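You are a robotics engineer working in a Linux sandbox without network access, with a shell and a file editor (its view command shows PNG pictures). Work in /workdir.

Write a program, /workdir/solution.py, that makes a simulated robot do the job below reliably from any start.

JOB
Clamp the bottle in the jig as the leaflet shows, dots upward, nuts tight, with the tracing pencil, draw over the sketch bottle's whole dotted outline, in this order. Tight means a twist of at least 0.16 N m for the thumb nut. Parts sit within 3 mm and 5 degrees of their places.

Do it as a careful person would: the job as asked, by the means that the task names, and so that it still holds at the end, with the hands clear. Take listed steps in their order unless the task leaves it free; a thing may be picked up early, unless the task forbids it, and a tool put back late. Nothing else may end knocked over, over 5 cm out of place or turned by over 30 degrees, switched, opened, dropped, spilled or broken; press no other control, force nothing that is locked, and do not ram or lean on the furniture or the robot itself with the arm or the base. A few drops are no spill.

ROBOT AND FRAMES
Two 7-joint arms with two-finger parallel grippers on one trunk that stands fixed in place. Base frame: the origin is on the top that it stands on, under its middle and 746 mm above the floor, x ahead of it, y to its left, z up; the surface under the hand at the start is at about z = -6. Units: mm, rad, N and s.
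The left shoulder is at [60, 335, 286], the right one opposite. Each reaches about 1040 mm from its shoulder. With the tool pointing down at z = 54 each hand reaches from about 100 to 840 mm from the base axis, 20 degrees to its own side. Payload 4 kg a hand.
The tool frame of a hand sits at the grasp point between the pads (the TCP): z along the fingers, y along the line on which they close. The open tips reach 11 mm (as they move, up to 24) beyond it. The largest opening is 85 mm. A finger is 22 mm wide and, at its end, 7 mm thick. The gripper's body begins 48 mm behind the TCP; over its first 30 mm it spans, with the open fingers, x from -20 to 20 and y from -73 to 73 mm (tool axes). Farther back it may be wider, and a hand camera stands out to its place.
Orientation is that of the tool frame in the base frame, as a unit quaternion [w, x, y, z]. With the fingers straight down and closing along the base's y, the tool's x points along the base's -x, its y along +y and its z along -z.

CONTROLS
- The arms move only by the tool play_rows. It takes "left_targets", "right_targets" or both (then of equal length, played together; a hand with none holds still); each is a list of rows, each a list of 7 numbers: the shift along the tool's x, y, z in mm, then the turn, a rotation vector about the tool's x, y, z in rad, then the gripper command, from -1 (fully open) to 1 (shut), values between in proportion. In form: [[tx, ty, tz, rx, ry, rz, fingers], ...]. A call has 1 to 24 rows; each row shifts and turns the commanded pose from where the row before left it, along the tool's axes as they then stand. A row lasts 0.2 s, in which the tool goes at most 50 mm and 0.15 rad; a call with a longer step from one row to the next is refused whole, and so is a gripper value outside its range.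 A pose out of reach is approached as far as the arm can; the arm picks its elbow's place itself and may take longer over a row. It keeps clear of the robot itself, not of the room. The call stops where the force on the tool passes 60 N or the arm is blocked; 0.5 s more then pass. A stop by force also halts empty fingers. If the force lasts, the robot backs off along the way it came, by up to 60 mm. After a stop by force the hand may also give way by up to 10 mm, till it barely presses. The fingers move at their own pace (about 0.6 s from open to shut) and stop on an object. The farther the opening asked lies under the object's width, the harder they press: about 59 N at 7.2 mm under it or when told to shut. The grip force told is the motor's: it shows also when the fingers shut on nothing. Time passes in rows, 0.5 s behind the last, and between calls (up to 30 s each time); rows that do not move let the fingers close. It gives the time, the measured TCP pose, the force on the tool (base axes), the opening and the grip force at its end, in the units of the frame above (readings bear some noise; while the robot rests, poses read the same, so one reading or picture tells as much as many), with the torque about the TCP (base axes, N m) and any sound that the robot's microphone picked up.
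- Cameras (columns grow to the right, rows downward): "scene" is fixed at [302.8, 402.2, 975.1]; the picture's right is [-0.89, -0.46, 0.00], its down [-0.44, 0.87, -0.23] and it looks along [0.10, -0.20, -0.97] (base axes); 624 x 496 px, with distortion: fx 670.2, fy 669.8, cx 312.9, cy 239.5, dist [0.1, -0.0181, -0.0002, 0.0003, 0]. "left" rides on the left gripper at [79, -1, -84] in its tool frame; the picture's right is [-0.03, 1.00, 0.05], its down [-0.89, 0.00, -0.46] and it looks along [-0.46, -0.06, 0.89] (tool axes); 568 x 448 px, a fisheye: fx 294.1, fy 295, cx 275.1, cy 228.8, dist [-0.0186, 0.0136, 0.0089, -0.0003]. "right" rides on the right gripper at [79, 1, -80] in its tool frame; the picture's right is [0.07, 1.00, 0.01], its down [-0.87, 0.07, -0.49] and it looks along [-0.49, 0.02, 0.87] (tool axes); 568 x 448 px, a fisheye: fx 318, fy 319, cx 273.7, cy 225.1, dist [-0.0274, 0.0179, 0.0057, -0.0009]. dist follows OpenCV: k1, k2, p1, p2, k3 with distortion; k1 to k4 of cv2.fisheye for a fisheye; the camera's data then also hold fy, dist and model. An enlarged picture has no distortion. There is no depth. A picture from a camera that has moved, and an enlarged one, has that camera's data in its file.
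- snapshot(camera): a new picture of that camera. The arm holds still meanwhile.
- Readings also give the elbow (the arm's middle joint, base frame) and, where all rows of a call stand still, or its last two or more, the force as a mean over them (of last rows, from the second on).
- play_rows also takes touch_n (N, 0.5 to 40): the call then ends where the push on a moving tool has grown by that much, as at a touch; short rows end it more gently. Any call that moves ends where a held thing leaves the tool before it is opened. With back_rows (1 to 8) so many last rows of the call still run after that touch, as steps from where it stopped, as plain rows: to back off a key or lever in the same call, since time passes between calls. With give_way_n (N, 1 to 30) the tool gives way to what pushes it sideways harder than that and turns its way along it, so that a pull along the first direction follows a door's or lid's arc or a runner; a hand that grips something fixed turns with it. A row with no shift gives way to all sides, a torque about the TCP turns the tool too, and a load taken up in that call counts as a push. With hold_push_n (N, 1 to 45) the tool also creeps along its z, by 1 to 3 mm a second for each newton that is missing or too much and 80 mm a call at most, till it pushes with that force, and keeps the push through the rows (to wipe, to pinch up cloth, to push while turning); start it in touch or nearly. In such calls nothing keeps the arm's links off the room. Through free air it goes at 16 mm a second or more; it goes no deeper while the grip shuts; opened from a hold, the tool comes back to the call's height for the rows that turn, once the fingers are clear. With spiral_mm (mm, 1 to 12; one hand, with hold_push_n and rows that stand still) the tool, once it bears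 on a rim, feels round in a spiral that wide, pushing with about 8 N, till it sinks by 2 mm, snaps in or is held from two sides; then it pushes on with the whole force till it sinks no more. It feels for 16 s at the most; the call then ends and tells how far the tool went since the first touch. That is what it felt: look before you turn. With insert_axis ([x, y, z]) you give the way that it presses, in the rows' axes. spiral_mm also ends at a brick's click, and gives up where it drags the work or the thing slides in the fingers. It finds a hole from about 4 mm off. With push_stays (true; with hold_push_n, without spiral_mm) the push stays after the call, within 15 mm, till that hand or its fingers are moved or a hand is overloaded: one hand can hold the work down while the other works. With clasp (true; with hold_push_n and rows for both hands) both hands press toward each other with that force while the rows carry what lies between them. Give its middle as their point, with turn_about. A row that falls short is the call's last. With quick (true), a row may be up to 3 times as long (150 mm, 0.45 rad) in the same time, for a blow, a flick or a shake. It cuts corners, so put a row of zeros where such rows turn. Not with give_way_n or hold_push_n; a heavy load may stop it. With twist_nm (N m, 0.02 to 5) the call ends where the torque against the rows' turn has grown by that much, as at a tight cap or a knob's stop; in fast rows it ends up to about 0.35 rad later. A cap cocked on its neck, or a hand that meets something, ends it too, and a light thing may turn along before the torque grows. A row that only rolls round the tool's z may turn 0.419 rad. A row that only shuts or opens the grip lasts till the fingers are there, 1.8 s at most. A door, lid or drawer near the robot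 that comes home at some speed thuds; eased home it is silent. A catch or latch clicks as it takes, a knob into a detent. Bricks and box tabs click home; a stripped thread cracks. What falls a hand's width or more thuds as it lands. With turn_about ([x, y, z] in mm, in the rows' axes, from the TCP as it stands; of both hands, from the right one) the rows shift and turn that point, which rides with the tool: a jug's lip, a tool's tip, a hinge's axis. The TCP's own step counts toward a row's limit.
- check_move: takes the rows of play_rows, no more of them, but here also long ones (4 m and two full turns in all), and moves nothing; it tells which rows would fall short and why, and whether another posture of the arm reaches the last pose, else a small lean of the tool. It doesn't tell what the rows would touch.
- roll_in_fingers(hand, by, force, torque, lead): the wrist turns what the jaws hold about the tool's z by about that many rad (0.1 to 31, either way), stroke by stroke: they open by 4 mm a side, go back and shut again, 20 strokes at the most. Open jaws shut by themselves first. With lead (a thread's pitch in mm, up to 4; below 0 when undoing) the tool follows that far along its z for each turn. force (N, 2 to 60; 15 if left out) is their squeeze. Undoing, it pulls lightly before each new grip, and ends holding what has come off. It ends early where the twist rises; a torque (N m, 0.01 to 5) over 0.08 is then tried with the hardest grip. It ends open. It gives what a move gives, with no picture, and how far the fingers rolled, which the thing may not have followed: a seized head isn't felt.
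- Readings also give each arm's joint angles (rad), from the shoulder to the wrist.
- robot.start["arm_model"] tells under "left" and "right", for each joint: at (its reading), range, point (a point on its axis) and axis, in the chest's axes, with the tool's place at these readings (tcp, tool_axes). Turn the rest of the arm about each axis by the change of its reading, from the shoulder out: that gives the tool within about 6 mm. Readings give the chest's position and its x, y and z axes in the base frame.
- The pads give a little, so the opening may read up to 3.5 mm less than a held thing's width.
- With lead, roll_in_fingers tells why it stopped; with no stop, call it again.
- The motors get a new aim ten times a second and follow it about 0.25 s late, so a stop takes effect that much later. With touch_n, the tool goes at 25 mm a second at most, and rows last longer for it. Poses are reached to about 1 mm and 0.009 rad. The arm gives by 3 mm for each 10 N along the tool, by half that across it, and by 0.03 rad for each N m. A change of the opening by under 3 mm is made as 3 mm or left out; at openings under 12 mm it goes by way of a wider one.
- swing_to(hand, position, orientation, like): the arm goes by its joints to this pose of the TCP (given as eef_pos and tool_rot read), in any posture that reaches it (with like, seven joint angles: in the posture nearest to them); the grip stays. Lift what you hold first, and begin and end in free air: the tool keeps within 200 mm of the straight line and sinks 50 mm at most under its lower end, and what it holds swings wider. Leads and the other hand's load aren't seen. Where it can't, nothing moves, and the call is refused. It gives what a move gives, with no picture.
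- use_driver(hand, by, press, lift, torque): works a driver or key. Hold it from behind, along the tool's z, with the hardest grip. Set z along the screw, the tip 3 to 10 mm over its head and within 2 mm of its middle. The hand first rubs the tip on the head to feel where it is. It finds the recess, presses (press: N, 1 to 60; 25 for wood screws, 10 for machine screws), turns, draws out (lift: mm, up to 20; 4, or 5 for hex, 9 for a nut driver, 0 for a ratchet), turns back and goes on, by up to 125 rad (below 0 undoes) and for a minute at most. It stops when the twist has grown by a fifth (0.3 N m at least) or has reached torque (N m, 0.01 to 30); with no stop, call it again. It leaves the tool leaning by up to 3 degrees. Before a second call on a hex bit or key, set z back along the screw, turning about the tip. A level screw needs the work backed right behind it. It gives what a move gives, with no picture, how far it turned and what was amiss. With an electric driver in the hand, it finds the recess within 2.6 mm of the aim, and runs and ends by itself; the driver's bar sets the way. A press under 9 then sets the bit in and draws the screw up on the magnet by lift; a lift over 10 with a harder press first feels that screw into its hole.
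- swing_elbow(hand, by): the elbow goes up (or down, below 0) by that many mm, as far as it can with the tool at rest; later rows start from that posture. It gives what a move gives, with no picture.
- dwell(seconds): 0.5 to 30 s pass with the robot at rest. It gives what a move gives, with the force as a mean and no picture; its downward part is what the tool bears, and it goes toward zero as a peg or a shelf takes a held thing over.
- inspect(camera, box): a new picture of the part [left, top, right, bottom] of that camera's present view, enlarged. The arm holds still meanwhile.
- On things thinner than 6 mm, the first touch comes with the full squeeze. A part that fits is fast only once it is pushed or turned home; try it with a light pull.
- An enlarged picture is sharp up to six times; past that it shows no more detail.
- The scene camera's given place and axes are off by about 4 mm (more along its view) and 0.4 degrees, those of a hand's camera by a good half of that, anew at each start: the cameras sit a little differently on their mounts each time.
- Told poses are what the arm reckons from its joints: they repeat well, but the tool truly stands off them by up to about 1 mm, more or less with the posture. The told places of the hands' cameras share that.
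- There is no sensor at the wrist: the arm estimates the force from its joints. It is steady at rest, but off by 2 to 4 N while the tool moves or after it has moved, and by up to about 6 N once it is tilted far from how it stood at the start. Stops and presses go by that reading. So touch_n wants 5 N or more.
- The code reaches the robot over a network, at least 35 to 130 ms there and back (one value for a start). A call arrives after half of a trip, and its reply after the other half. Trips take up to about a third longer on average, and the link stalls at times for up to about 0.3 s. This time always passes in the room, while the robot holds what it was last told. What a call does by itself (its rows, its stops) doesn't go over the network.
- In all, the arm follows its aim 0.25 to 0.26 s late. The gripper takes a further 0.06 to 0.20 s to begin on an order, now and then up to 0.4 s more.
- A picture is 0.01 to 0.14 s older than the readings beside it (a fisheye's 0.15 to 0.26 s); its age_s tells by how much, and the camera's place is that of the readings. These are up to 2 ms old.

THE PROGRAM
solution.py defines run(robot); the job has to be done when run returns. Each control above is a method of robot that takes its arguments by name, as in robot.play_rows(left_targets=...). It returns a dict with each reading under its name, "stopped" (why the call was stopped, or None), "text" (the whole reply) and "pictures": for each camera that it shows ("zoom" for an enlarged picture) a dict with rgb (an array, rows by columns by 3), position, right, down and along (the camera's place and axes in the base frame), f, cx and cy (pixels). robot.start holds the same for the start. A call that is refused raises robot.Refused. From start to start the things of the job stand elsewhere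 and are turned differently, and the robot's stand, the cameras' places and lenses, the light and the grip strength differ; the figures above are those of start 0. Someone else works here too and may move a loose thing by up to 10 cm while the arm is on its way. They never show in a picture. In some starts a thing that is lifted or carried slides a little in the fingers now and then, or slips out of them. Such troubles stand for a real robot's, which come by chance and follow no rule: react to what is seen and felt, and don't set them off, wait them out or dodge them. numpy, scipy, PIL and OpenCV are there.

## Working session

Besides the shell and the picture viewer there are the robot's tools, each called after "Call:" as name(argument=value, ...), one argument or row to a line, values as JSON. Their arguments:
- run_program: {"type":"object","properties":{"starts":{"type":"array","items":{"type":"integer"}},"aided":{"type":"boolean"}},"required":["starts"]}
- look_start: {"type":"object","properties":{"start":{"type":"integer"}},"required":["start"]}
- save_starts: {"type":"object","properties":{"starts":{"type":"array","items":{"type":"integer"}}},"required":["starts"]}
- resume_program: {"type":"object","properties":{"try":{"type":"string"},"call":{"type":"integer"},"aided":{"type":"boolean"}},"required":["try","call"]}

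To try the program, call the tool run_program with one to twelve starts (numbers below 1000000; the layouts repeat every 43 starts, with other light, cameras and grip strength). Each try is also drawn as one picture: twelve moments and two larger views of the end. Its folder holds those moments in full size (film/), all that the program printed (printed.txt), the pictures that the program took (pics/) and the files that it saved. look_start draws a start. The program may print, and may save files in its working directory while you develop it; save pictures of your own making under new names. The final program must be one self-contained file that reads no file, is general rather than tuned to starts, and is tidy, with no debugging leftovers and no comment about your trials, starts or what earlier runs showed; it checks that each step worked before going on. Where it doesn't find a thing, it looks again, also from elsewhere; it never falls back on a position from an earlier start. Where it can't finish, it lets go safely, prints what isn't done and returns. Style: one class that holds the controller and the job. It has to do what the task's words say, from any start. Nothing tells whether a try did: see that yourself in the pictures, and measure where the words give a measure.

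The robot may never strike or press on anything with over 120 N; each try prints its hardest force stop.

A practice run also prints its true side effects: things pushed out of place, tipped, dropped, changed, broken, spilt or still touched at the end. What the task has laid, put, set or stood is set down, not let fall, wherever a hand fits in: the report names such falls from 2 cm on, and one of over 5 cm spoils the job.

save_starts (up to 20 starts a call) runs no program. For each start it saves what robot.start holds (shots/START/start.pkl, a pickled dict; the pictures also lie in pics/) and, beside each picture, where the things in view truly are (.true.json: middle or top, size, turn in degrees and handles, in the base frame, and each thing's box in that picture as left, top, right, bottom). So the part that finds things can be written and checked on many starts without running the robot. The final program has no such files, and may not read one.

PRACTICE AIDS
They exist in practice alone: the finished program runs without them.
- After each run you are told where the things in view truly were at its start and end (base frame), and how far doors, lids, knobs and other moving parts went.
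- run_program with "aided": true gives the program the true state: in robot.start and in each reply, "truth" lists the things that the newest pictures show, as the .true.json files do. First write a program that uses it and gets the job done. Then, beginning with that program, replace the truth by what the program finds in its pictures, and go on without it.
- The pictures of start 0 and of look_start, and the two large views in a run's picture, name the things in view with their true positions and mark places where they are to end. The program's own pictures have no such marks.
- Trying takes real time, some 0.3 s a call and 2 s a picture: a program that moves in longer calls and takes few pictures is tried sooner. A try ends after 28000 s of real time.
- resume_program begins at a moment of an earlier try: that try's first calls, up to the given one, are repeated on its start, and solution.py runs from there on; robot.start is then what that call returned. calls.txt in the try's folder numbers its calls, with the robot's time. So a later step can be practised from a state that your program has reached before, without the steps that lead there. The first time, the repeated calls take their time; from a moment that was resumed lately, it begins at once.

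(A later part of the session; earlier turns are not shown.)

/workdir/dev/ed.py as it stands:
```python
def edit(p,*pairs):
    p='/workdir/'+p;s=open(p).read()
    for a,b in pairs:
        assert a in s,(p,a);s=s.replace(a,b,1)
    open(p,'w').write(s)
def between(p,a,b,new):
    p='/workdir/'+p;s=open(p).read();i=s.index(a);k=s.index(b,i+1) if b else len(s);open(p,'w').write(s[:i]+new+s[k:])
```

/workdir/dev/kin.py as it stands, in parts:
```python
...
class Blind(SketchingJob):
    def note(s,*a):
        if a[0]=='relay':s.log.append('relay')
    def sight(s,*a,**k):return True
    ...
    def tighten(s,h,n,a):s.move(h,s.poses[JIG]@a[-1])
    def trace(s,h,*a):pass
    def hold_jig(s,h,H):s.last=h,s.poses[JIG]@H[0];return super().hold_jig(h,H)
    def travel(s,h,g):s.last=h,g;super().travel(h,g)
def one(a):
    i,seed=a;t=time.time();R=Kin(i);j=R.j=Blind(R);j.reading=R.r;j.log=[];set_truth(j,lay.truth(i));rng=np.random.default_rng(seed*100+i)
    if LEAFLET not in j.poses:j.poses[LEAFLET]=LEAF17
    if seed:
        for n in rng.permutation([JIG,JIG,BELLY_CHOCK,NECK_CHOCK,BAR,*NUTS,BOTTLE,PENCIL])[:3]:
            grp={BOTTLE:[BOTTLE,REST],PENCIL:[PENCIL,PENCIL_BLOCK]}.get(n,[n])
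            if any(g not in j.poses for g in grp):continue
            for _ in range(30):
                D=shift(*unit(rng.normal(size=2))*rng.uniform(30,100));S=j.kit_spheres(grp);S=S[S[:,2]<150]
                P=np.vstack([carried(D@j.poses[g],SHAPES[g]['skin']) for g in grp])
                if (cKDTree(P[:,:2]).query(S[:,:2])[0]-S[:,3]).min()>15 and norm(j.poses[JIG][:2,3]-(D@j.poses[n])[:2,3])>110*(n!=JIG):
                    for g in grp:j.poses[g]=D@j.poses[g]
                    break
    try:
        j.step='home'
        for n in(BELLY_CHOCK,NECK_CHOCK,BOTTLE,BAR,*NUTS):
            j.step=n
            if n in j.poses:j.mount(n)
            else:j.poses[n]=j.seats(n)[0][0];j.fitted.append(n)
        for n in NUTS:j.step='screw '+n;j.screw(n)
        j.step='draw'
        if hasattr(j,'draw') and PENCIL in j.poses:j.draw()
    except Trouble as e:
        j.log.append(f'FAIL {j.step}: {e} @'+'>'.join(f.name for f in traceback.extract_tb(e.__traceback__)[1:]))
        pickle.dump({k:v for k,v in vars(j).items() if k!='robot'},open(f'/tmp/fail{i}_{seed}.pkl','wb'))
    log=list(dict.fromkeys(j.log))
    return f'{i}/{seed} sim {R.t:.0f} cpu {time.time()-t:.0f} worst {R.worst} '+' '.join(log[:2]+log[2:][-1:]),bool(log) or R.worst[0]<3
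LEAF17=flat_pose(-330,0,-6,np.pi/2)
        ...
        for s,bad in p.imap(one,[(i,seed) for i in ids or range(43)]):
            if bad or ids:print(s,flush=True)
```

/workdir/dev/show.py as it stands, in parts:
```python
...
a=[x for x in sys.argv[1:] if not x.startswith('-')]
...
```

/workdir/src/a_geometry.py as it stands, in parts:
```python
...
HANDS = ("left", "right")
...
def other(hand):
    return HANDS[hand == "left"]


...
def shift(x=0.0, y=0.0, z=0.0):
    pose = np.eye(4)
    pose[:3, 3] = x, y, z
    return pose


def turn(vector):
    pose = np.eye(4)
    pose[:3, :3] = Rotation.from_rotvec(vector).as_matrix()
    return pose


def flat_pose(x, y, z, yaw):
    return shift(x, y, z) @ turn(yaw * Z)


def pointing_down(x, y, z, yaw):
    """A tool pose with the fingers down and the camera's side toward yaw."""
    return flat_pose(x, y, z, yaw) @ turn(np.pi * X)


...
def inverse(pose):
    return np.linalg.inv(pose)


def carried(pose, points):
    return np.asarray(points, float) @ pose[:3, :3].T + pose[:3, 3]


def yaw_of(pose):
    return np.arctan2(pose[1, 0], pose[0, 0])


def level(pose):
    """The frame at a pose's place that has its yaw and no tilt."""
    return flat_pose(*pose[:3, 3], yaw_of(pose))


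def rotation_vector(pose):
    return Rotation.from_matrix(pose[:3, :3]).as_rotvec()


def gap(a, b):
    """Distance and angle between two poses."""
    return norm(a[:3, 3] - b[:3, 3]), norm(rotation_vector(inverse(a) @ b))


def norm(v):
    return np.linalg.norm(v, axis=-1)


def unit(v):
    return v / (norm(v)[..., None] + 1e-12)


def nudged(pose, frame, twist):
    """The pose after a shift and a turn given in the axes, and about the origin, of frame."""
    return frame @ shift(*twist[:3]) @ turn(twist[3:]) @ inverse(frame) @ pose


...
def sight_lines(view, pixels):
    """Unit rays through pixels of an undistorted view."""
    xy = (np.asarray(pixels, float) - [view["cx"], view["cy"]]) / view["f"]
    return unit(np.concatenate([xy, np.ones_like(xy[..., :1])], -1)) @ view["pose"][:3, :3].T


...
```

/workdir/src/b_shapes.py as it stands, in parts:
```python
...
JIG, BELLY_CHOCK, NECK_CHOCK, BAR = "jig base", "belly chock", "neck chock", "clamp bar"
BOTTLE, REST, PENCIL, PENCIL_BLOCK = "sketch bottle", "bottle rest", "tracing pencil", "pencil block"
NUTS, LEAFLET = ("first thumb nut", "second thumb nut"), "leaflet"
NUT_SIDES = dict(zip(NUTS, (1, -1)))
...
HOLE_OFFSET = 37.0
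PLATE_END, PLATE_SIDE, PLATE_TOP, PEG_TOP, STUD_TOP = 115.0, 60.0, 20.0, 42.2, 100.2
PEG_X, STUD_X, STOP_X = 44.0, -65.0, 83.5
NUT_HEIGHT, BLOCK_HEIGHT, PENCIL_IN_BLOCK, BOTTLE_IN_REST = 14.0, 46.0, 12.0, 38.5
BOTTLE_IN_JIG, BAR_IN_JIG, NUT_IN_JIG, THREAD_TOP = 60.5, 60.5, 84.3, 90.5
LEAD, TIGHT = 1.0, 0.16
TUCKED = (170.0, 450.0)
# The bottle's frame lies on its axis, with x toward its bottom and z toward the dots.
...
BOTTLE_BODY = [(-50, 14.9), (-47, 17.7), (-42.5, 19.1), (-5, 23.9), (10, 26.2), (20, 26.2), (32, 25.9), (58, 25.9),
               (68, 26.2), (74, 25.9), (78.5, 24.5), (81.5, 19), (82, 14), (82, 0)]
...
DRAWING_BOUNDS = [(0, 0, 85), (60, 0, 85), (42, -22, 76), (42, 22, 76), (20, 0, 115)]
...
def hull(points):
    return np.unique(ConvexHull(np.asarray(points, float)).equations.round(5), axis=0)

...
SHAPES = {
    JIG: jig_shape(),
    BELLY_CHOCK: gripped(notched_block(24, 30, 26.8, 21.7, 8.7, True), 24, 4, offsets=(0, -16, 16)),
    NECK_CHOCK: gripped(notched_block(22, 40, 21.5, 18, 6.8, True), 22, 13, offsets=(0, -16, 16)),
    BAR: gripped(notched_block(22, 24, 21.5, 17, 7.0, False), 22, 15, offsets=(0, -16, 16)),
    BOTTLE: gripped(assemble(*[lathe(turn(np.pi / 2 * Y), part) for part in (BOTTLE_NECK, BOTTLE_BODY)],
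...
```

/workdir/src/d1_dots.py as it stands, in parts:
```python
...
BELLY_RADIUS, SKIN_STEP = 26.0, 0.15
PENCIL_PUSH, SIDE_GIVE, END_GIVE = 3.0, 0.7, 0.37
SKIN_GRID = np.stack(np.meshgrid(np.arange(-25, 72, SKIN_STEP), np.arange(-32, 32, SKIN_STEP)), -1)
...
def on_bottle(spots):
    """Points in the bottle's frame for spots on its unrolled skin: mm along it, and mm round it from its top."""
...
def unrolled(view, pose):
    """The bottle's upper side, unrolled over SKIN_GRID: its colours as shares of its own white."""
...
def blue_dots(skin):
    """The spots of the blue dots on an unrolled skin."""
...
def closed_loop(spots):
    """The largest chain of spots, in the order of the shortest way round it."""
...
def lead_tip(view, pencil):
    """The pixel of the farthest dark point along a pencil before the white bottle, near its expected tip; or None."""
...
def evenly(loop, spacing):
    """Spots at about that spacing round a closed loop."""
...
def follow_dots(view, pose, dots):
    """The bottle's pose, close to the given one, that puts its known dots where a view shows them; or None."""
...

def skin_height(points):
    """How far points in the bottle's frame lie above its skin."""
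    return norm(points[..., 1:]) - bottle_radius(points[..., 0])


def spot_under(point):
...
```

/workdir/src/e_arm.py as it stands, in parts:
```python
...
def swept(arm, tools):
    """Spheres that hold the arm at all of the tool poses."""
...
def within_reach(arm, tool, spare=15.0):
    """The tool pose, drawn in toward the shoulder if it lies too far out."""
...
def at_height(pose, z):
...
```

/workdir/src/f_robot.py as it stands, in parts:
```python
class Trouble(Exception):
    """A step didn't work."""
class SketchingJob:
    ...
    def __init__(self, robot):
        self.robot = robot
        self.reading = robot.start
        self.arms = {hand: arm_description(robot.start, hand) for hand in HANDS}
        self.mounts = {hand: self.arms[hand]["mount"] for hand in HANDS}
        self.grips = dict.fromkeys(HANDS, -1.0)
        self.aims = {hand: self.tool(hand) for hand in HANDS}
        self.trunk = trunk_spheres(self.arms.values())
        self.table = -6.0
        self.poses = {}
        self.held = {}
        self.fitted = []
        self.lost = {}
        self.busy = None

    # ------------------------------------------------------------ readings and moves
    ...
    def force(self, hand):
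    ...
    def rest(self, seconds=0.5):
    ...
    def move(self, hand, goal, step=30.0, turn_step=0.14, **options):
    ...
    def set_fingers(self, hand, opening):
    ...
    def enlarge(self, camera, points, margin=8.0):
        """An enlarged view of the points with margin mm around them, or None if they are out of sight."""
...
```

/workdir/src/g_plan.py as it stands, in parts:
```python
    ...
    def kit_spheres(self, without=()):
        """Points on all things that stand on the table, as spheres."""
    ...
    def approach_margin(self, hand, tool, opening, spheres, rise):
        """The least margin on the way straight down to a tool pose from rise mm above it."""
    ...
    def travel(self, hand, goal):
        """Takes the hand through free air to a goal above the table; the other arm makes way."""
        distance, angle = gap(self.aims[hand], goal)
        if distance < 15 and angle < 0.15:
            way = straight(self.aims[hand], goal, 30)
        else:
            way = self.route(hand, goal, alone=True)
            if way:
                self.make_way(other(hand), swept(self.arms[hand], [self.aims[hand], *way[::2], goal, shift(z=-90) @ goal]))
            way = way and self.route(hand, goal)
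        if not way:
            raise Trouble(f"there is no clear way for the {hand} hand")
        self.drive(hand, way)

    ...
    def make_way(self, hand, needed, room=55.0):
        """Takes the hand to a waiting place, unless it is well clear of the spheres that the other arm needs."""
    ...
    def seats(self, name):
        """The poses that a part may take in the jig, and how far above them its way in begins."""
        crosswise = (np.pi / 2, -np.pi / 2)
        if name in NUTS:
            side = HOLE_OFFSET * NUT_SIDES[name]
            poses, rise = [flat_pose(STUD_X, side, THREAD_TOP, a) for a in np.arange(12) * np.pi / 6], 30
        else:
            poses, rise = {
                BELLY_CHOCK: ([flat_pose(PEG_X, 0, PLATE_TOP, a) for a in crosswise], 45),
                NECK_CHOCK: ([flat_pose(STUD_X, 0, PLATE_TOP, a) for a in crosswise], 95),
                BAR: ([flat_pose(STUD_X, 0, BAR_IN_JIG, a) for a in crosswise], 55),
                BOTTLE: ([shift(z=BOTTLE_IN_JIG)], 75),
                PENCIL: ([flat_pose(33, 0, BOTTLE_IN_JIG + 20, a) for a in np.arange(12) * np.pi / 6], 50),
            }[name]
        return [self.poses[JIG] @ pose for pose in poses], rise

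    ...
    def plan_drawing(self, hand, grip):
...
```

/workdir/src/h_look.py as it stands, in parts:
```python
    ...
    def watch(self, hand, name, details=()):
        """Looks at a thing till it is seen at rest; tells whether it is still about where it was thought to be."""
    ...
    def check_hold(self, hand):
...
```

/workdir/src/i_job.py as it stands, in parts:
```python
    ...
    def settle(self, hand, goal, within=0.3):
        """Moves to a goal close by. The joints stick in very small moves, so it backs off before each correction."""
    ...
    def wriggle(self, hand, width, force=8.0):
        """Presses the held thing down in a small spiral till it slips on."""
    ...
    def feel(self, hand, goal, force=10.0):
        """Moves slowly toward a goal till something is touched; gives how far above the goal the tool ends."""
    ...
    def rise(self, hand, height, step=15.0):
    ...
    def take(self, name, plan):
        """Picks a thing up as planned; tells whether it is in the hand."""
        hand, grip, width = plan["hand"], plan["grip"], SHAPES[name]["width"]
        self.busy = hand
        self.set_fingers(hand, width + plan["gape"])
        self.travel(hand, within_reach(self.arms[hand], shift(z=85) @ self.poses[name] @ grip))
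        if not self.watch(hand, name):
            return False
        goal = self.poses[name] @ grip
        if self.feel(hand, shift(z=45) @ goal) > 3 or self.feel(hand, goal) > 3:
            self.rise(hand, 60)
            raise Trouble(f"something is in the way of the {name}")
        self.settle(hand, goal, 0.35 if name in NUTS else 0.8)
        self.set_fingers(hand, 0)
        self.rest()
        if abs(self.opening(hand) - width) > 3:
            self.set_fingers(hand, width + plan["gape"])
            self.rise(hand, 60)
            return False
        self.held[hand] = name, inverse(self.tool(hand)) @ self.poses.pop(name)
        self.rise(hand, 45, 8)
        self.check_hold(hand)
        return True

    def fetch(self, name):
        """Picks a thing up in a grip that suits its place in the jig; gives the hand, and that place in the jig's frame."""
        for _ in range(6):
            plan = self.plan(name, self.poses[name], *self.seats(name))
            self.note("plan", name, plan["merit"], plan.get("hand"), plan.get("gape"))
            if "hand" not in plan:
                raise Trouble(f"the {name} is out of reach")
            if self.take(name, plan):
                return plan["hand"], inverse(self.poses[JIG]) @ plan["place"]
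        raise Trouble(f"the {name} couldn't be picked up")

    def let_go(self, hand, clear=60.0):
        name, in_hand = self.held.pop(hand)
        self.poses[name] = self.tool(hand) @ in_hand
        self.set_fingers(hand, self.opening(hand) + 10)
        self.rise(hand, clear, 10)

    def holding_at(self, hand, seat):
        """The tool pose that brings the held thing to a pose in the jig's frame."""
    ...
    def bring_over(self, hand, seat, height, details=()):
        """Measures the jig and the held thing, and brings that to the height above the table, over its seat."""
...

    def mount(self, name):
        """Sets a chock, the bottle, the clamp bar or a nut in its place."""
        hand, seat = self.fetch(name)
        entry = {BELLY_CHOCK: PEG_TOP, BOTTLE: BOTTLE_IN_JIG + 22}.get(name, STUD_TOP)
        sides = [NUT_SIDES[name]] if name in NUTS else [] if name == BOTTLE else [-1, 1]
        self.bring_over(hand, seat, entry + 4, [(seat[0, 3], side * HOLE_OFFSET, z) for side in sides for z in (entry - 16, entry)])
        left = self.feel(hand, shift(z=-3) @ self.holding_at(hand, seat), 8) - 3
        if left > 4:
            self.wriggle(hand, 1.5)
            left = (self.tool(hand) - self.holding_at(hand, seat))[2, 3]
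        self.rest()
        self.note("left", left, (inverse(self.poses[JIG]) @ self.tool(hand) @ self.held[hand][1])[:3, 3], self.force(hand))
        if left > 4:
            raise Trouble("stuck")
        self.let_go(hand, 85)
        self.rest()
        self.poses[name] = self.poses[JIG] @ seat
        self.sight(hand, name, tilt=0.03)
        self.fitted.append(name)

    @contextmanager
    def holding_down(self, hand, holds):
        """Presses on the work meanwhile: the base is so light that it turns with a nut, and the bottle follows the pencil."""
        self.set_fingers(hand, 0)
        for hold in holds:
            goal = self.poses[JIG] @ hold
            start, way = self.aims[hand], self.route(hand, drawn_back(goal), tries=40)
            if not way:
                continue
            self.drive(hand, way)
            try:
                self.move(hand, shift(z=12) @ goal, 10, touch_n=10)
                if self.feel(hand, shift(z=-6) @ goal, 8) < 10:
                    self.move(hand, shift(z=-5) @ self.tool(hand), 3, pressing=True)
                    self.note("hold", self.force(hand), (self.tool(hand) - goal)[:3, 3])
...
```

View /tmp/m.png

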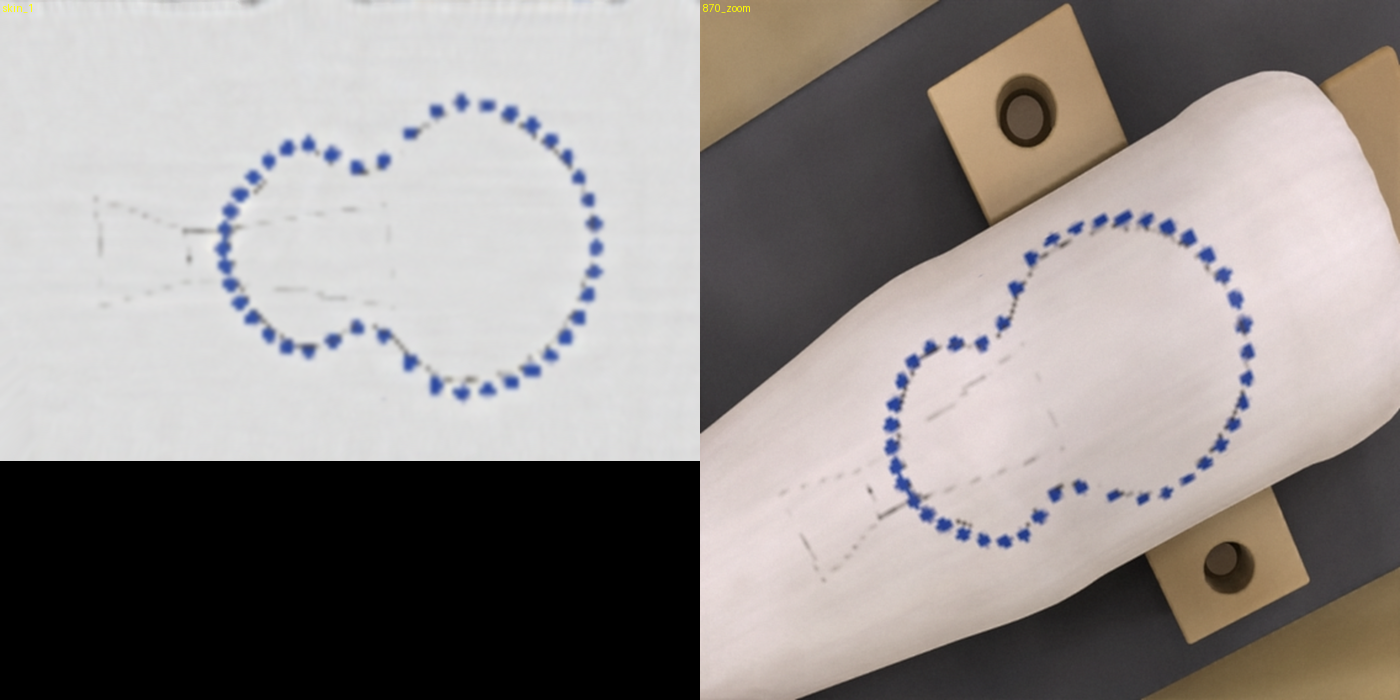

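```bash
cd /workdir && cat > src/j_draw.py <<'E'

    # ------------------------------------------------------------ the bottle's dots

    def dots_view(self, hand):
        corners = on_bottle(np.array(list(itertools.product((-3, 64), (-28, 0, 28)))))
        view = self.enlarge(hand, carried(self.poses[BOTTLE], corners), 5)
        if view is None:
            raise Trouble("the bottle is out of sight")
        self.note("skin", view["file"])
        return view

    def look_down_on(self, point, distance=215.0):
        """Brings the camera of an empty hand over a point; gives that hand."""
        kit, options = self.kit_spheres(), []
        for hand, yaw, lean in itertools.product(set(HANDS) - set(self.held), np.arange(12) * np.pi / 6, (0, -0.3)):
            tool = pointing_down(0, 0, 0, yaw) @ turn(-lean * Y)
            tool = shift(*(point + distance * Z - carried(tool, self.mounts[hand][:3, 3] - 15 * X))) @ tool
            effort = 4 * (hand != self.busy) + 2 * gap(tool, self.aims[hand])[1] + 10 * abs(lean)
            options.append((self.margin(hand, tool, 70, kit) - effort, hand, tool))
        _, self.busy, tool = max(options, key=lambda option: option[:2])
        self.travel(self.busy, tool)
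        return self.busy

    def study_bottle(self):
        """Measures the bottle in the jig, with its frame turned to the dots; gives their spots, or None if not all show."""
        for _ in range(3):
            self.poses[BOTTLE] = self.poses[JIG] @ shift(z=BOTTLE_IN_JIG)
            hand = self.look_down_on(carried(self.poses[BOTTLE], (25, 0, BELLY_RADIUS)))
            if self.watch(hand, JIG) and self.sight(hand, BOTTLE):
                break
        else:
            raise Trouble("the bottle isn't seen in the jig")
        skin = unrolled(self.dots_view(hand), self.poses[BOTTLE])
        self.keep_skin(skin)
        spots = blue_dots(skin)
        dots = closed_loop(spots) if 5 < len(spots) < 120 else spots[:0]
        around = dots[:, 1].mean() if len(dots) > 5 else 2 * BELLY_RADIUS
        self.poses[BOTTLE] = self.poses[BOTTLE] @ turn(-around / BELLY_RADIUS * X)
        self.note("bottle", len(dots), self.bottle_offsets()[0].round(1), np.degrees(self.bottle_offsets()[1]).round(1))
        whole = len(dots) > 30 and norm(dots - np.roll(dots, 1, 0)).max() < 10
        return dots - [0, around] if whole else None

    def bottle_offsets(self):
        """How far the bottle lies short of the end stop, and how far its dots are turned from the top."""
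        pose = inverse(self.poses[JIG]) @ self.poses[BOTTLE]
        return STOP_X - BOTTLE_BODY[-1][0] - pose[0, 3], rotation_vector(pose)[0]

    def align_bottle(self, short=1.2, askew=0.04):
        """Turns the dots up and slides the bottle to the end stop, unless it lies that well; gives the dots' spots."""
        for _ in range(14):
            dots = self.study_bottle()
            offset, roll = self.bottle_offsets()
            if dots is not None and offset < short and abs(roll) < askew:
                return dots
            short, askew = min(short + 0.3, 2.5), min(askew + 0.01, 0.075)
            self.turn_bottle(offset + 1.2, -roll)
        raise Trouble("the bottle doesn't lie with its dots upward")

    def turn_bottle(self, slide, roll):
        around, first, options = self.kit_spheres(without=[JIG, *self.fitted]), level(self.poses[BOTTLE]), []
        for hand, (cost, grip), most in itertools.product(HANDS, SHAPES[BOTTLE]["grips"], (0.8, 0.4, 0.2)):
            last = first @ shift(x=slide) @ turn(np.clip(roll, -most, most) * X)
            if abs(grip[0, 3] - 12) < 5 and abs((last @ grip)[2, 1]) < 0.42:
                margin = min(self.approach_margin(hand, pose @ grip, 66, around, 60) for pose in (first, last))
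                cost += 3 * (hand != self.busy) + 50 * max(0, abs(roll) - most) + 1000 * (margin < 0)
                options.append((margin - cost, hand, first @ grip, last @ grip))
        merit, hand, start, goal = max(options, key=lambda option: option[0])
        if merit < -500:
            raise Cramped("the bottle is out of reach")
        self.set_fingers(hand, 66)
        self.travel(hand, shift(z=60) @ start)
        if self.feel(hand, start) > 3:
            raise Trouble("something is in the way of the bottle")
        self.settle(hand, start)
        self.set_fingers(hand, SHAPES[BOTTLE]["width"] - 3)
        self.move(hand, goal, 2, 0.04, pressing=True, touch_n=15)
        self.set_fingers(hand, 66)
        self.rise(hand, 60, 10)

    # ------------------------------------------------------------ drawing

    def tip(self, hand):
        """Where the pencil's tip is, in the bottle's frame."""
        return (inverse(self.poses[BOTTLE]) @ self.tool(hand) @ self.held[hand][1])[:3, 3]

    def tip_to(self, hand, point):
        """The tool pose that brings the pencil's tip to a point in the bottle's frame."""
        now = (self.aims[hand] @ self.held[hand][1])[:3, 3]
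        return shift(*(carried(self.poses[BOTTLE], point) - now)) @ self.aims[hand]

    def tip_ray(self, hand):
        """Points in the tool frame, on the camera's line of sight to the pencil's tip."""
        self.check_hold(hand)
        pencil = self.tool(hand) @ self.held[hand][1]
        view = self.enlarge(hand, pencil[:3, 3], 11)
        pixel = lead_tip(view, pencil)
        self.note("tip", view["file"], pixel)
        if pixel is None:
            raise Trouble("the pencil's tip isn't seen")
        return self.mounts[hand][:3, 3] + np.outer(np.arange(140, 210, 0.1), sight_lines(view, pixel) @ view["tool"][:3, :3])

    def touch_down(self, hand, spot, height):
        """Lowers the pencil onto a spot, from a height that covers all doubt; gives the force read in the air."""
        outward = outward_at(spot)
        self.move(hand, self.tip_to(hand, on_bottle(spot) + (height + 3) * outward), 10)
        self.move(hand, self.tip_to(hand, on_bottle(spot) + height * outward))
        up, forces = self.poses[BOTTLE][:3, :3] @ outward, [self.force(hand)]
        for _ in range(int(5 * height + 8)):
            self.move(hand, shift(*-0.4 * up) @ self.aims[hand], pressing=True)
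            forces.append(self.force(hand))
            idle = np.median(forces[-10:-2] or forces[:1], axis=0)
            if min((forces[-2:] - idle) @ up) > 1.6:
                self.note("touch", np.round(forces @ up, 1), skin_height(self.tip(hand)).round(1))
                return idle
        raise Trouble("the pencil doesn't touch the bottle")

    def register(self, hand, dots):
        """With the tip on the bottle, finds from pictures where the dots and the tip are; gives how far off they were."""
        self.rest()
        before, pose = self.tip(hand), follow_dots(self.dots_view(hand), self.poses[BOTTLE], dots)
        if pose is None:
            raise Trouble("the dots aren't where they were")
        self.poses[BOTTLE], ray = pose, self.tip_ray(hand)
        inside = skin_height(carried(inverse(pose) @ self.tool(hand), ray)) < 0
        if not inside.any():
            raise Trouble("the pencil isn't on the bottle")
        self.held[hand][1][:3, 3] = ray[inside.argmax()]
        self.note("register", self.tip(hand) - before, self.held[hand][1][:3, 3], np.multiply(self.bottle_offsets(), [1, 57.3]))
        return norm((self.tip(hand) - before)[:2])

    def trace(self, hand, path, idle):
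        """Draws along a path of close spots, beginning in touch; gives the spots that the tip was pressed along.

        The arm is springy and the tip drags behind its aim, so each step pulls the tip toward a spot a little ahead.
        """
        bottle = self.poses[BOTTLE]
        axis = (inverse(bottle) @ self.aims[hand] @ self.held[hand][1])[:3, 2]
        give = SIDE_GIVE * np.eye(3) + (END_GIVE - SIDE_GIVE) * np.outer(axis, axis)
        at, push, drag, felt, drawn = 0, 0.7 * PENCIL_PUSH, 0.6 * PENCIL_PUSH, [PENCIL_PUSH], [np.zeros((0, 2))]
        for _ in range(len(path) // 3):
            tip = self.tip(hand)
            at += norm(path[at:at + 30] - spot_under(tip)).argmin()
            if at >= len(path) - 9:
                self.note("trace", np.round(felt, 1))
                return np.vstack(drawn)
            outward = outward_at(path[at + 8])
            goal = on_bottle(path[at + 8]) + skin_height(tip) * outward
            onward = unit(goal - tip)
            stopped = self.move(hand, self.tip_to(hand, goal + give @ (drag * onward - push * outward)), 1.2, pressing=True)
            felt.append((self.force(hand) - idle) @ bottle[:3, :3] @ outward)
            if stopped or felt[-1] > 15 or norm(self.tip(hand) - on_bottle(path[at + 8])) > 6:
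                break
            if min(felt[-2:]) > 1:
                drawn.append(np.linspace(spot_under(tip), spot_under(self.tip(hand)), 10))
            push = np.clip(push + 0.35 * np.clip(PENCIL_PUSH - felt[-1], -3, 3), 0, 9)
            drag = np.clip(drag + 0.4 * (goal - self.tip(hand)) @ onward / SIDE_GIVE, 0, 8)
        self.note("trace", np.round(felt, 1))
        raise Trouble("the pencil doesn't follow the outline")

    def trace_outline(self, hand, dots):
        """Goes round the outline and back, half by half, till all of it has been drawn over."""
        loop = evenly(dots, 0.25)
        loop = np.roll(loop, -(loop[:, 0] + np.abs(loop[:, 1])).argmin(), 0)
        tip, half = self.held[hand][1][:3, 3], len(loop) // 2
        self.move(hand, self.tip_to(hand, on_bottle(dots.mean(0))) @ shift(*28 * unit(self.mounts[hand][:3, 3] - tip)), 10)
        self.rest()
        ray = self.tip_ray(hand)
        slip = ray[norm((ray - tip) / [1, 1, 3]).argmin()] - tip
        tip += slip
        idle = self.touch_down(hand, loop[0], 5 + norm(slip))
        self.register(hand, dots)
        blank = np.ones(len(loop), bool)
        for count, (sense, first) in enumerate(itertools.product((1, -1, 1, -1), (0, half)), 1):
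            if norm(spot_under(self.tip(hand)) - loop).min() > 0.8:
                self.rise(hand, 5)
                self.touch_down(hand, loop[first], 2.5)
            path = loop[(first + sense * np.arange(-16, half + 17)) % len(loop)]
            drawn = self.trace(hand, path, idle)
            self.note("miss", np.percentile(cdist(drawn, loop).min(1), [50, 90, 100]))
            if self.register(hand, dots) < 1.8:
                blank &= cdist(loop, drawn).min(1, initial=np.inf) > 1.2
            self.note("blank", blank.sum())
            if count >= 4 and not blank.any():
                return
        raise Trouble("a part of the outline isn't drawn over")

    def plan_pencil(self):
        """The best way to take the pencil from its block so that it can draw."""
        best = dict(merit=-np.inf)
        for hand in HANDS:
            plan = self.plan(PENCIL, self.poses[PENCIL], *self.seats(PENCIL), [hand])
            if plan["merit"] > best["merit"]:
                plan["merit"] += self.plan_drawing(hand, plan["grip"])["merit"] - 30
                best = max(best, plan, key=lambda option: option["merit"])
        return best

    def draw(self):
        """Traces the dotted outline with the pencil, while the other hand keeps the bottle from rolling."""
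        dots = self.align_bottle()
        hand, _ = self.fetch(PENCIL, self.plan_pencil)
        plan = self.plan_drawing(hand, inverse(self.held[hand][1]))
        if "hand" not in plan:
            raise Trouble("there is no room to draw")
        self.note("draw", hand, plan["merit"], plan["poses"][0][:3, 2], plan["holds"][0][:3, 2], plan["holds"][0][:3, 3])
        self.make_way(other(hand), swept(self.arms[hand], [self.poses[JIG] @ pose for pose in plan["poses"]]))
        self.travel(hand, self.poses[JIG] @ plan["poses"][-1])
        if not self.watch(hand, JIG):
            raise Trouble("the jig has moved")
        with self.holding_down(other(hand), plan["holds"]):
            try:
                self.trace_outline(hand, dots)
            finally:
                self.rise(hand, 15, 8)
                self.move(hand, self.poses[JIG] @ plan["poses"][-1], 10)

    def put_pencil_back(self):
        for hand in [hand for hand, (name, _) in self.held.items() if name == PENCIL]:
            grip, around = inverse(self.held[hand][1]), self.kit_spheres(without=[PENCIL_BLOCK])
            for _ in range(4):
                seat = max([flat_pose(0, 0, PENCIL_IN_BLOCK, yaw) @ grip for yaw in np.arange(32) * np.pi / 16], key=lambda pose:
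                           self.approach_margin(hand, self.poses[PENCIL_BLOCK] @ pose, 27, around, 45))
                self.travel(hand, within_reach(self.arms[hand], shift(z=65) @ self.poses[PENCIL_BLOCK] @ seat))
                if not self.watch(hand, PENCIL_BLOCK):
                    continue
                self.feel(hand, shift(z=39) @ self.poses[PENCIL_BLOCK] @ seat, 6)
                self.settle(hand, shift(z=39) @ self.poses[PENCIL_BLOCK] @ seat)
                if self.feel(hand, self.poses[PENCIL_BLOCK] @ seat, 6) < 14:
                    self.let_go(hand, 85)
                    return
                self.rise(hand, 45)
            raise Trouble("the pencil doesn't go into its block")
E
cd dev && python3 - <<'E'
from ed import *
edit('src/d1_dots.py',("def skin_height",'''def outward_at(spot):
    return unit(on_bottle(spot) * [0, 1, 1])


def skin_height'''),("PENCIL_PUSH, SIDE_GIVE, END_GIVE = 3.0","PENCIL_PUSH, SIDE_GIVE, END_GIVE = 3.4"))
edit('src/j_draw.py',("raise Cramped(","raise Trouble("))
between('src/i_job.py','    def fetch(','    def let_go','''    def fetch(self, name, planner):
        """Picks a thing up as the planner says, unless it is in a hand; gives the hand and the plan."""
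        for _ in range(8):
            for hand in [hand for hand in self.held if self.held[hand][0] == name]:
                return hand, self.taken
            plan = planner()
            self.note("plan", name, plan["merit"], plan.get("hand"), plan.get("gape"))
            if "hand" in plan:
                self.take(name, plan)
            elif name == PENCIL or not self.relay(name):
                self.shift_jig(planner)
        raise Trouble(f"the {name} couldn't be picked up")

    def free_spots(self, name):
        """Spots among the things, where the table is sure to be, with room for one of them; the handiest first."""
        around = self.kit_spheres(without=[name])
        around = around[around[:, 2] < 200]
        spread = hull(np.vstack([pose[:2, 3] for pose in self.poses.values()] + [arm["shoulder"][:2] for arm in self.arms.values()]))
        spots = np.array(list(itertools.product(np.arange(-300, 800, 30), np.arange(-600, 600, 30))))
        spots = spots[(spots @ spread[:, :2].T + spread[:, 2]).max(1) < 0]
        room = (cdist(spots, around[:, :2]) - around[:, 3]).min(1) - SHAPES[name]["radius"]
        order = np.argsort(norm(spots - HANDY) - 3 * room.clip(None, 70))
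        return spots[order][room[order] > 20]

    def relay(self, name):
        """Sets a thing down where it can be taken on to the jig; tells whether there is such a place."""
        pose = self.poses[name]
        for spot, spin in itertools.product(self.free_spots(name)[:60:4], np.arange(4) * np.pi / 2):
            place = flat_pose(*spot, pose[2, 3], yaw_of(pose) + spin)
            plan = self.plan(name, pose, [place], 45)
            if "hand" in plan and "hand" in self.plan(name, place, *self.seats(name)):
                self.note("relay", name, spot)
                if self.take(name, plan):
                    self.set_down(plan["hand"], place)
                return True
        return False

    def set_down(self, hand, place):
        goal = place @ inverse(self.held[hand][1])
        self.travel(hand, shift(z=45) @ goal)
        self.feel(hand, shift(z=-4) @ goal, 8)
        self.let_go(hand)

    def shift_jig(self, planner):
        raise Trouble("no room")

''')
edit('src/i_job.py',("        self.held[hand] = name, inverse(self.tool(hand)) @ self.poses.pop(name)\n","        self.held[hand] = name, inverse(self.tool(hand)) @ self.poses.pop(name)\n        self.taken = inverse(self.poses[JIG]) @ plan[\"place\"]\n"),
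 ("gives the hand and the plan.","gives the hand, and the place in the jig's frame."))
between('src/i_job.py','    def mount(','    @contextmanager','''    def mount(self, name):
        """Sets a chock, the bottle, the clamp bar or a nut in its place."""
        if name in self.fitted:
            return
        hand, seat = self.fetch(name, lambda: self.plan(name, self.poses[name], *self.seats(name)))
        entry = {BELLY_CHOCK: PEG_TOP, BOTTLE: BOTTLE_IN_JIG + 22}.get(name, STUD_TOP)
        sides = [NUT_SIDES[name]] if name in NUTS else [] if name == BOTTLE else [-1, 1]
        for _ in range(3):
            self.bring_over(hand, seat, entry + 4, [(seat[0, 3], side * HOLE_OFFSET, z) for side in sides for z in (entry - 16, entry)])
            if self.lower(hand, self.holding_at(hand, seat)):
                break
            self.move(hand, self.holding_at(hand, at_height(seat, entry + 15)), 4, touch_n=25)
        else:
            raise Trouble(f"the {name} doesn't go into its place")
        if name == BOTTLE:
            self.rise(hand, 1.5)
            self.move(hand, nudged(self.aims[hand], self.poses[JIG], [3.7, 0, 0, 0, 0, 0]), 1, pressing=True, touch_n=15)
        self.let_go(hand, 85)
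        self.rest()
        self.poses[name] = self.poses[JIG] @ seat
        self.fitted.append(name)
        self.sight(hand, name, tilt=0.03)

    def lower(self, hand, goal):
        """Lowers the held thing onto its seat, easing it over edges that catch; tells whether it got there."""
        left = self.feel(hand, shift(z=-3) @ goal, 8) - 3
        if left > 3.5:
            self.wriggle(hand, 1.5)
            left = (self.tool(hand) - goal)[2, 3]
        self.note("left", left, self.force(hand))
        self.check_hold(hand)
        return left <= 3.5

''')
edit('src/g_plan.py',("BOTTLE: ([shift(z=BOTTLE_IN_JIG)], 75)","BOTTLE: ([shift(-1, 0, BOTTLE_IN_JIG)], 75)"))
edit('src/b_shapes.py',("TUCKED = (170.0, 450.0)","TUCKED, HANDY = (170.0, 450.0), (380.0, 0.0)"))
edit('src/f_robot.py',("        self.busy = None\n","        self.busy = self.taken = None\n"))
edit('dev/kin.py',("    def trace(s,h,*a):pass\n    def hold_jig(s,h,H):s.last=h,s.poses[JIG]@H[0];return super().hold_jig(h,H)","""    def trace_outline(s,h,*a):
        for p in DRAWING_BOUNDS[:4]:s.move(h,s.tip_to(h,np.subtract(p,[0,0,60.5])))
    def align_bottle(s):
        s.poses[BOTTLE]=s.poses[JIG]@shift(z=60.5);s.look_down_on(carried(s.poses[BOTTLE],(25,0,26)));s.turn_bottle(1,.09)
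    def holding_down(s,h,H):s.last=h,s.poses[JIG]@H[0];return super().holding_down(h,H)"""),("j.draw()","j.draw();j.put_pencil_back()"),
 ("if a[0]=='relay':s.log.append('relay')","if a[0] in('relay','shift'):s.log.append(' '.join(map(str,a)))\n        if a[0]=='screw':s.info.append('%s%.0f/%d/%s'%(a[1][0],a[2],a[3],'B' if a[4][2]>80 else 'P'))\n        if a[0]=='draw':s.info.append('%s%.0f'%(a[1][0],a[2]))"),("j.log=[];","j.log=[];j.info=[];"),("worst {R.worst} '","{\" \".join(j.info)} worst {R.worst if R.worst[0]<-8 else R.worst[0]} '"),("if bad or ids:","if 1:"))
E
export OMP_NUM_THREADS=1; time python3 kin.py 0 2>&1 | cut -c1-220
```

```text
0/0 sim 357 cpu 8 r26/9/B r23/9/B r15 worst -6 
1/0 sim 419 cpu 17 r19/9/B r23/9/B l2 worst 1 REACH(belly chock 220 3.1)
2/0 sim 449 cpu 20 l0/9/P r21/9/B r4 worst 0 
3/0 sim 389 cpu 7 l23/9/B l25/9/B l15 worst (-14, 'screw second', 'arm', 'screw>__enter__>holding_down>move') 
4/0 sim 146 cpu 13  worst 48 FAIL first thumb nut: no room @mount>fetch>shift_jig
5/0 sim 403 cpu 15 l26/9/B l18/9/B r4 worst (-17, 'screw second', 'arm', 'run>worker>one>screw') 
6/0 sim 390 cpu 16 r26/9/B r22/9/B l12 worst 1 REACH(sketch bottle 170 3.1) REACH(sketch bottle 188 3.1) FAIL draw: the jig can't be held down @draw>__enter__>holding_down
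7/0 sim 455 cpu 13 r27/9/B r16/9/B r1 worst -7 
8/0 sim 372 cpu 11 r23/9/B r23/9/B r4 worst -2 
9/0 sim 426 cpu 12 r20/9/B r26/9/B r15 worst (-14, 'screw first ', 'arm', 'screw>__enter__>holding_down>move') 
10/0 sim 403 cpu 16 r28/9/B r23/9/B r9 worst 9 
11/0 sim 381 cpu 9 r23/9/B l21/9/B r2 worst -7 
12/0 sim 183 cpu 2  worst 10 FAIL first thumb nut: there is no clear way for the right hand @mount>bring_over>travel>travel
13/0 sim 129 cpu 4  worst 13 FAIL clamp bar: no room @mount>fetch>shift_jig
14/0 sim 423 cpu 8 r28/9/B r28/9/B r16 worst 3 
15/0 sim 426 cpu 13 r-9/9/P r-55/3/P r2 worst -4 
16/0 sim 436 cpu 9 r28/9/B r26/9/B r14 worst 3 
17/0 sim 110 cpu 4  worst 26 FAIL clamp bar: there is no clear way for the left hand @mount>fetch>take>travel>travel
18/0 sim 393 cpu 13 l28/9/B l28/9/B l16 worst 3 
19/0 sim 393 cpu 12 r28/9/B r21/9/B r8 worst 5 
20/0 sim 240 cpu 12 l26/9/B worst 9 FAIL screw first thumb nut: the jig can't be held down @screw>__enter__>holding_down
21/0 sim 443 cpu 15 r23/9/B r24/9/B r4 worst 5 
22/0 sim 350 cpu 7 r9/9/B r28/9/B r16 worst 12 
23/0 sim 456 cpu 19 l17/9/B l23/9/B l10 worst 0 
24/0 sim 409 cpu 17 l23/9/B l24/9/B r7 worst -8 
25/0 sim 423 cpu 13 l24/9/B r24/9/B r4 worst -2 
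26/0 sim 402 cpu 13 l18/9/B l23/9/B l10 worst 4 
27/0 sim 366 cpu 9 l23/9/B l23/9/B r12 worst 4 
28/0 sim 352 cpu 8 r26/9/B r26/9/B r15 worst (-14, 'screw second', 'arm', 'screw>__enter__>holding_down>move') 
29/0 sim 217 cpu 12 r18/9/B worst 11 REACH(neck chock 221 -3.1) FAIL screw first thumb nut: the jig can't be held down @screw>__enter__>holding_down
30/0 sim 438 cpu 24 l12/9/B r6/9/B r4 worst -2 
31/0 sim 226 cpu 5 r-9/9/P worst 6 FAIL screw first thumb nut: there is no clear way for the right hand @screw>travel>travel
32/0 sim 436 cpu 13 l22/9/B r24/9/B r10 worst 1 
33/0 sim 398 cpu 13 l25/9/B l25/9/B r12 worst (-14, 'screw second', 'arm', 'screw>__enter__>holding_down>move') 
34/0 sim 368 cpu 9 l23/9/B l23/9/B l16 worst 4 
35/0 sim 393 cpu 12 r26/9/B r28/9/B r16 worst 3 
36/0 sim 265 cpu 9 l28/9/B r4/5/P worst 8 FAIL screw second thumb nut: there is no clear way for the right hand @screw>travel>travel
37/0 sim 235 cpu 7 l26/9/B worst 1 FAIL screw first thumb nut: the jig can't be held down @screw>__enter__>holding_down
38/0 sim 389 cpu 14 r23/9/B r26/9/B r1 worst -1 
39/0 sim 467 cpu 13 r5/9/B r27/9/B r11 worst 9 
40/0 sim 417 cpu 10 r23/9/B r23/9/B l-1 worst (-11, 'draw', 'arm', 'one>draw>trace_outline>move') 
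41/0 sim 373 cpu 17 l23/9/B l23/9/B l-2 worst 7 FAIL draw: the jig can't be held down @draw>__enter__>holding_down
42/0 sim 384 cpu 17 l19/9/B l23/9/B l16 worst 5 
real	4m19.337s
user	8m25.871s
sys	0m1.743s
```

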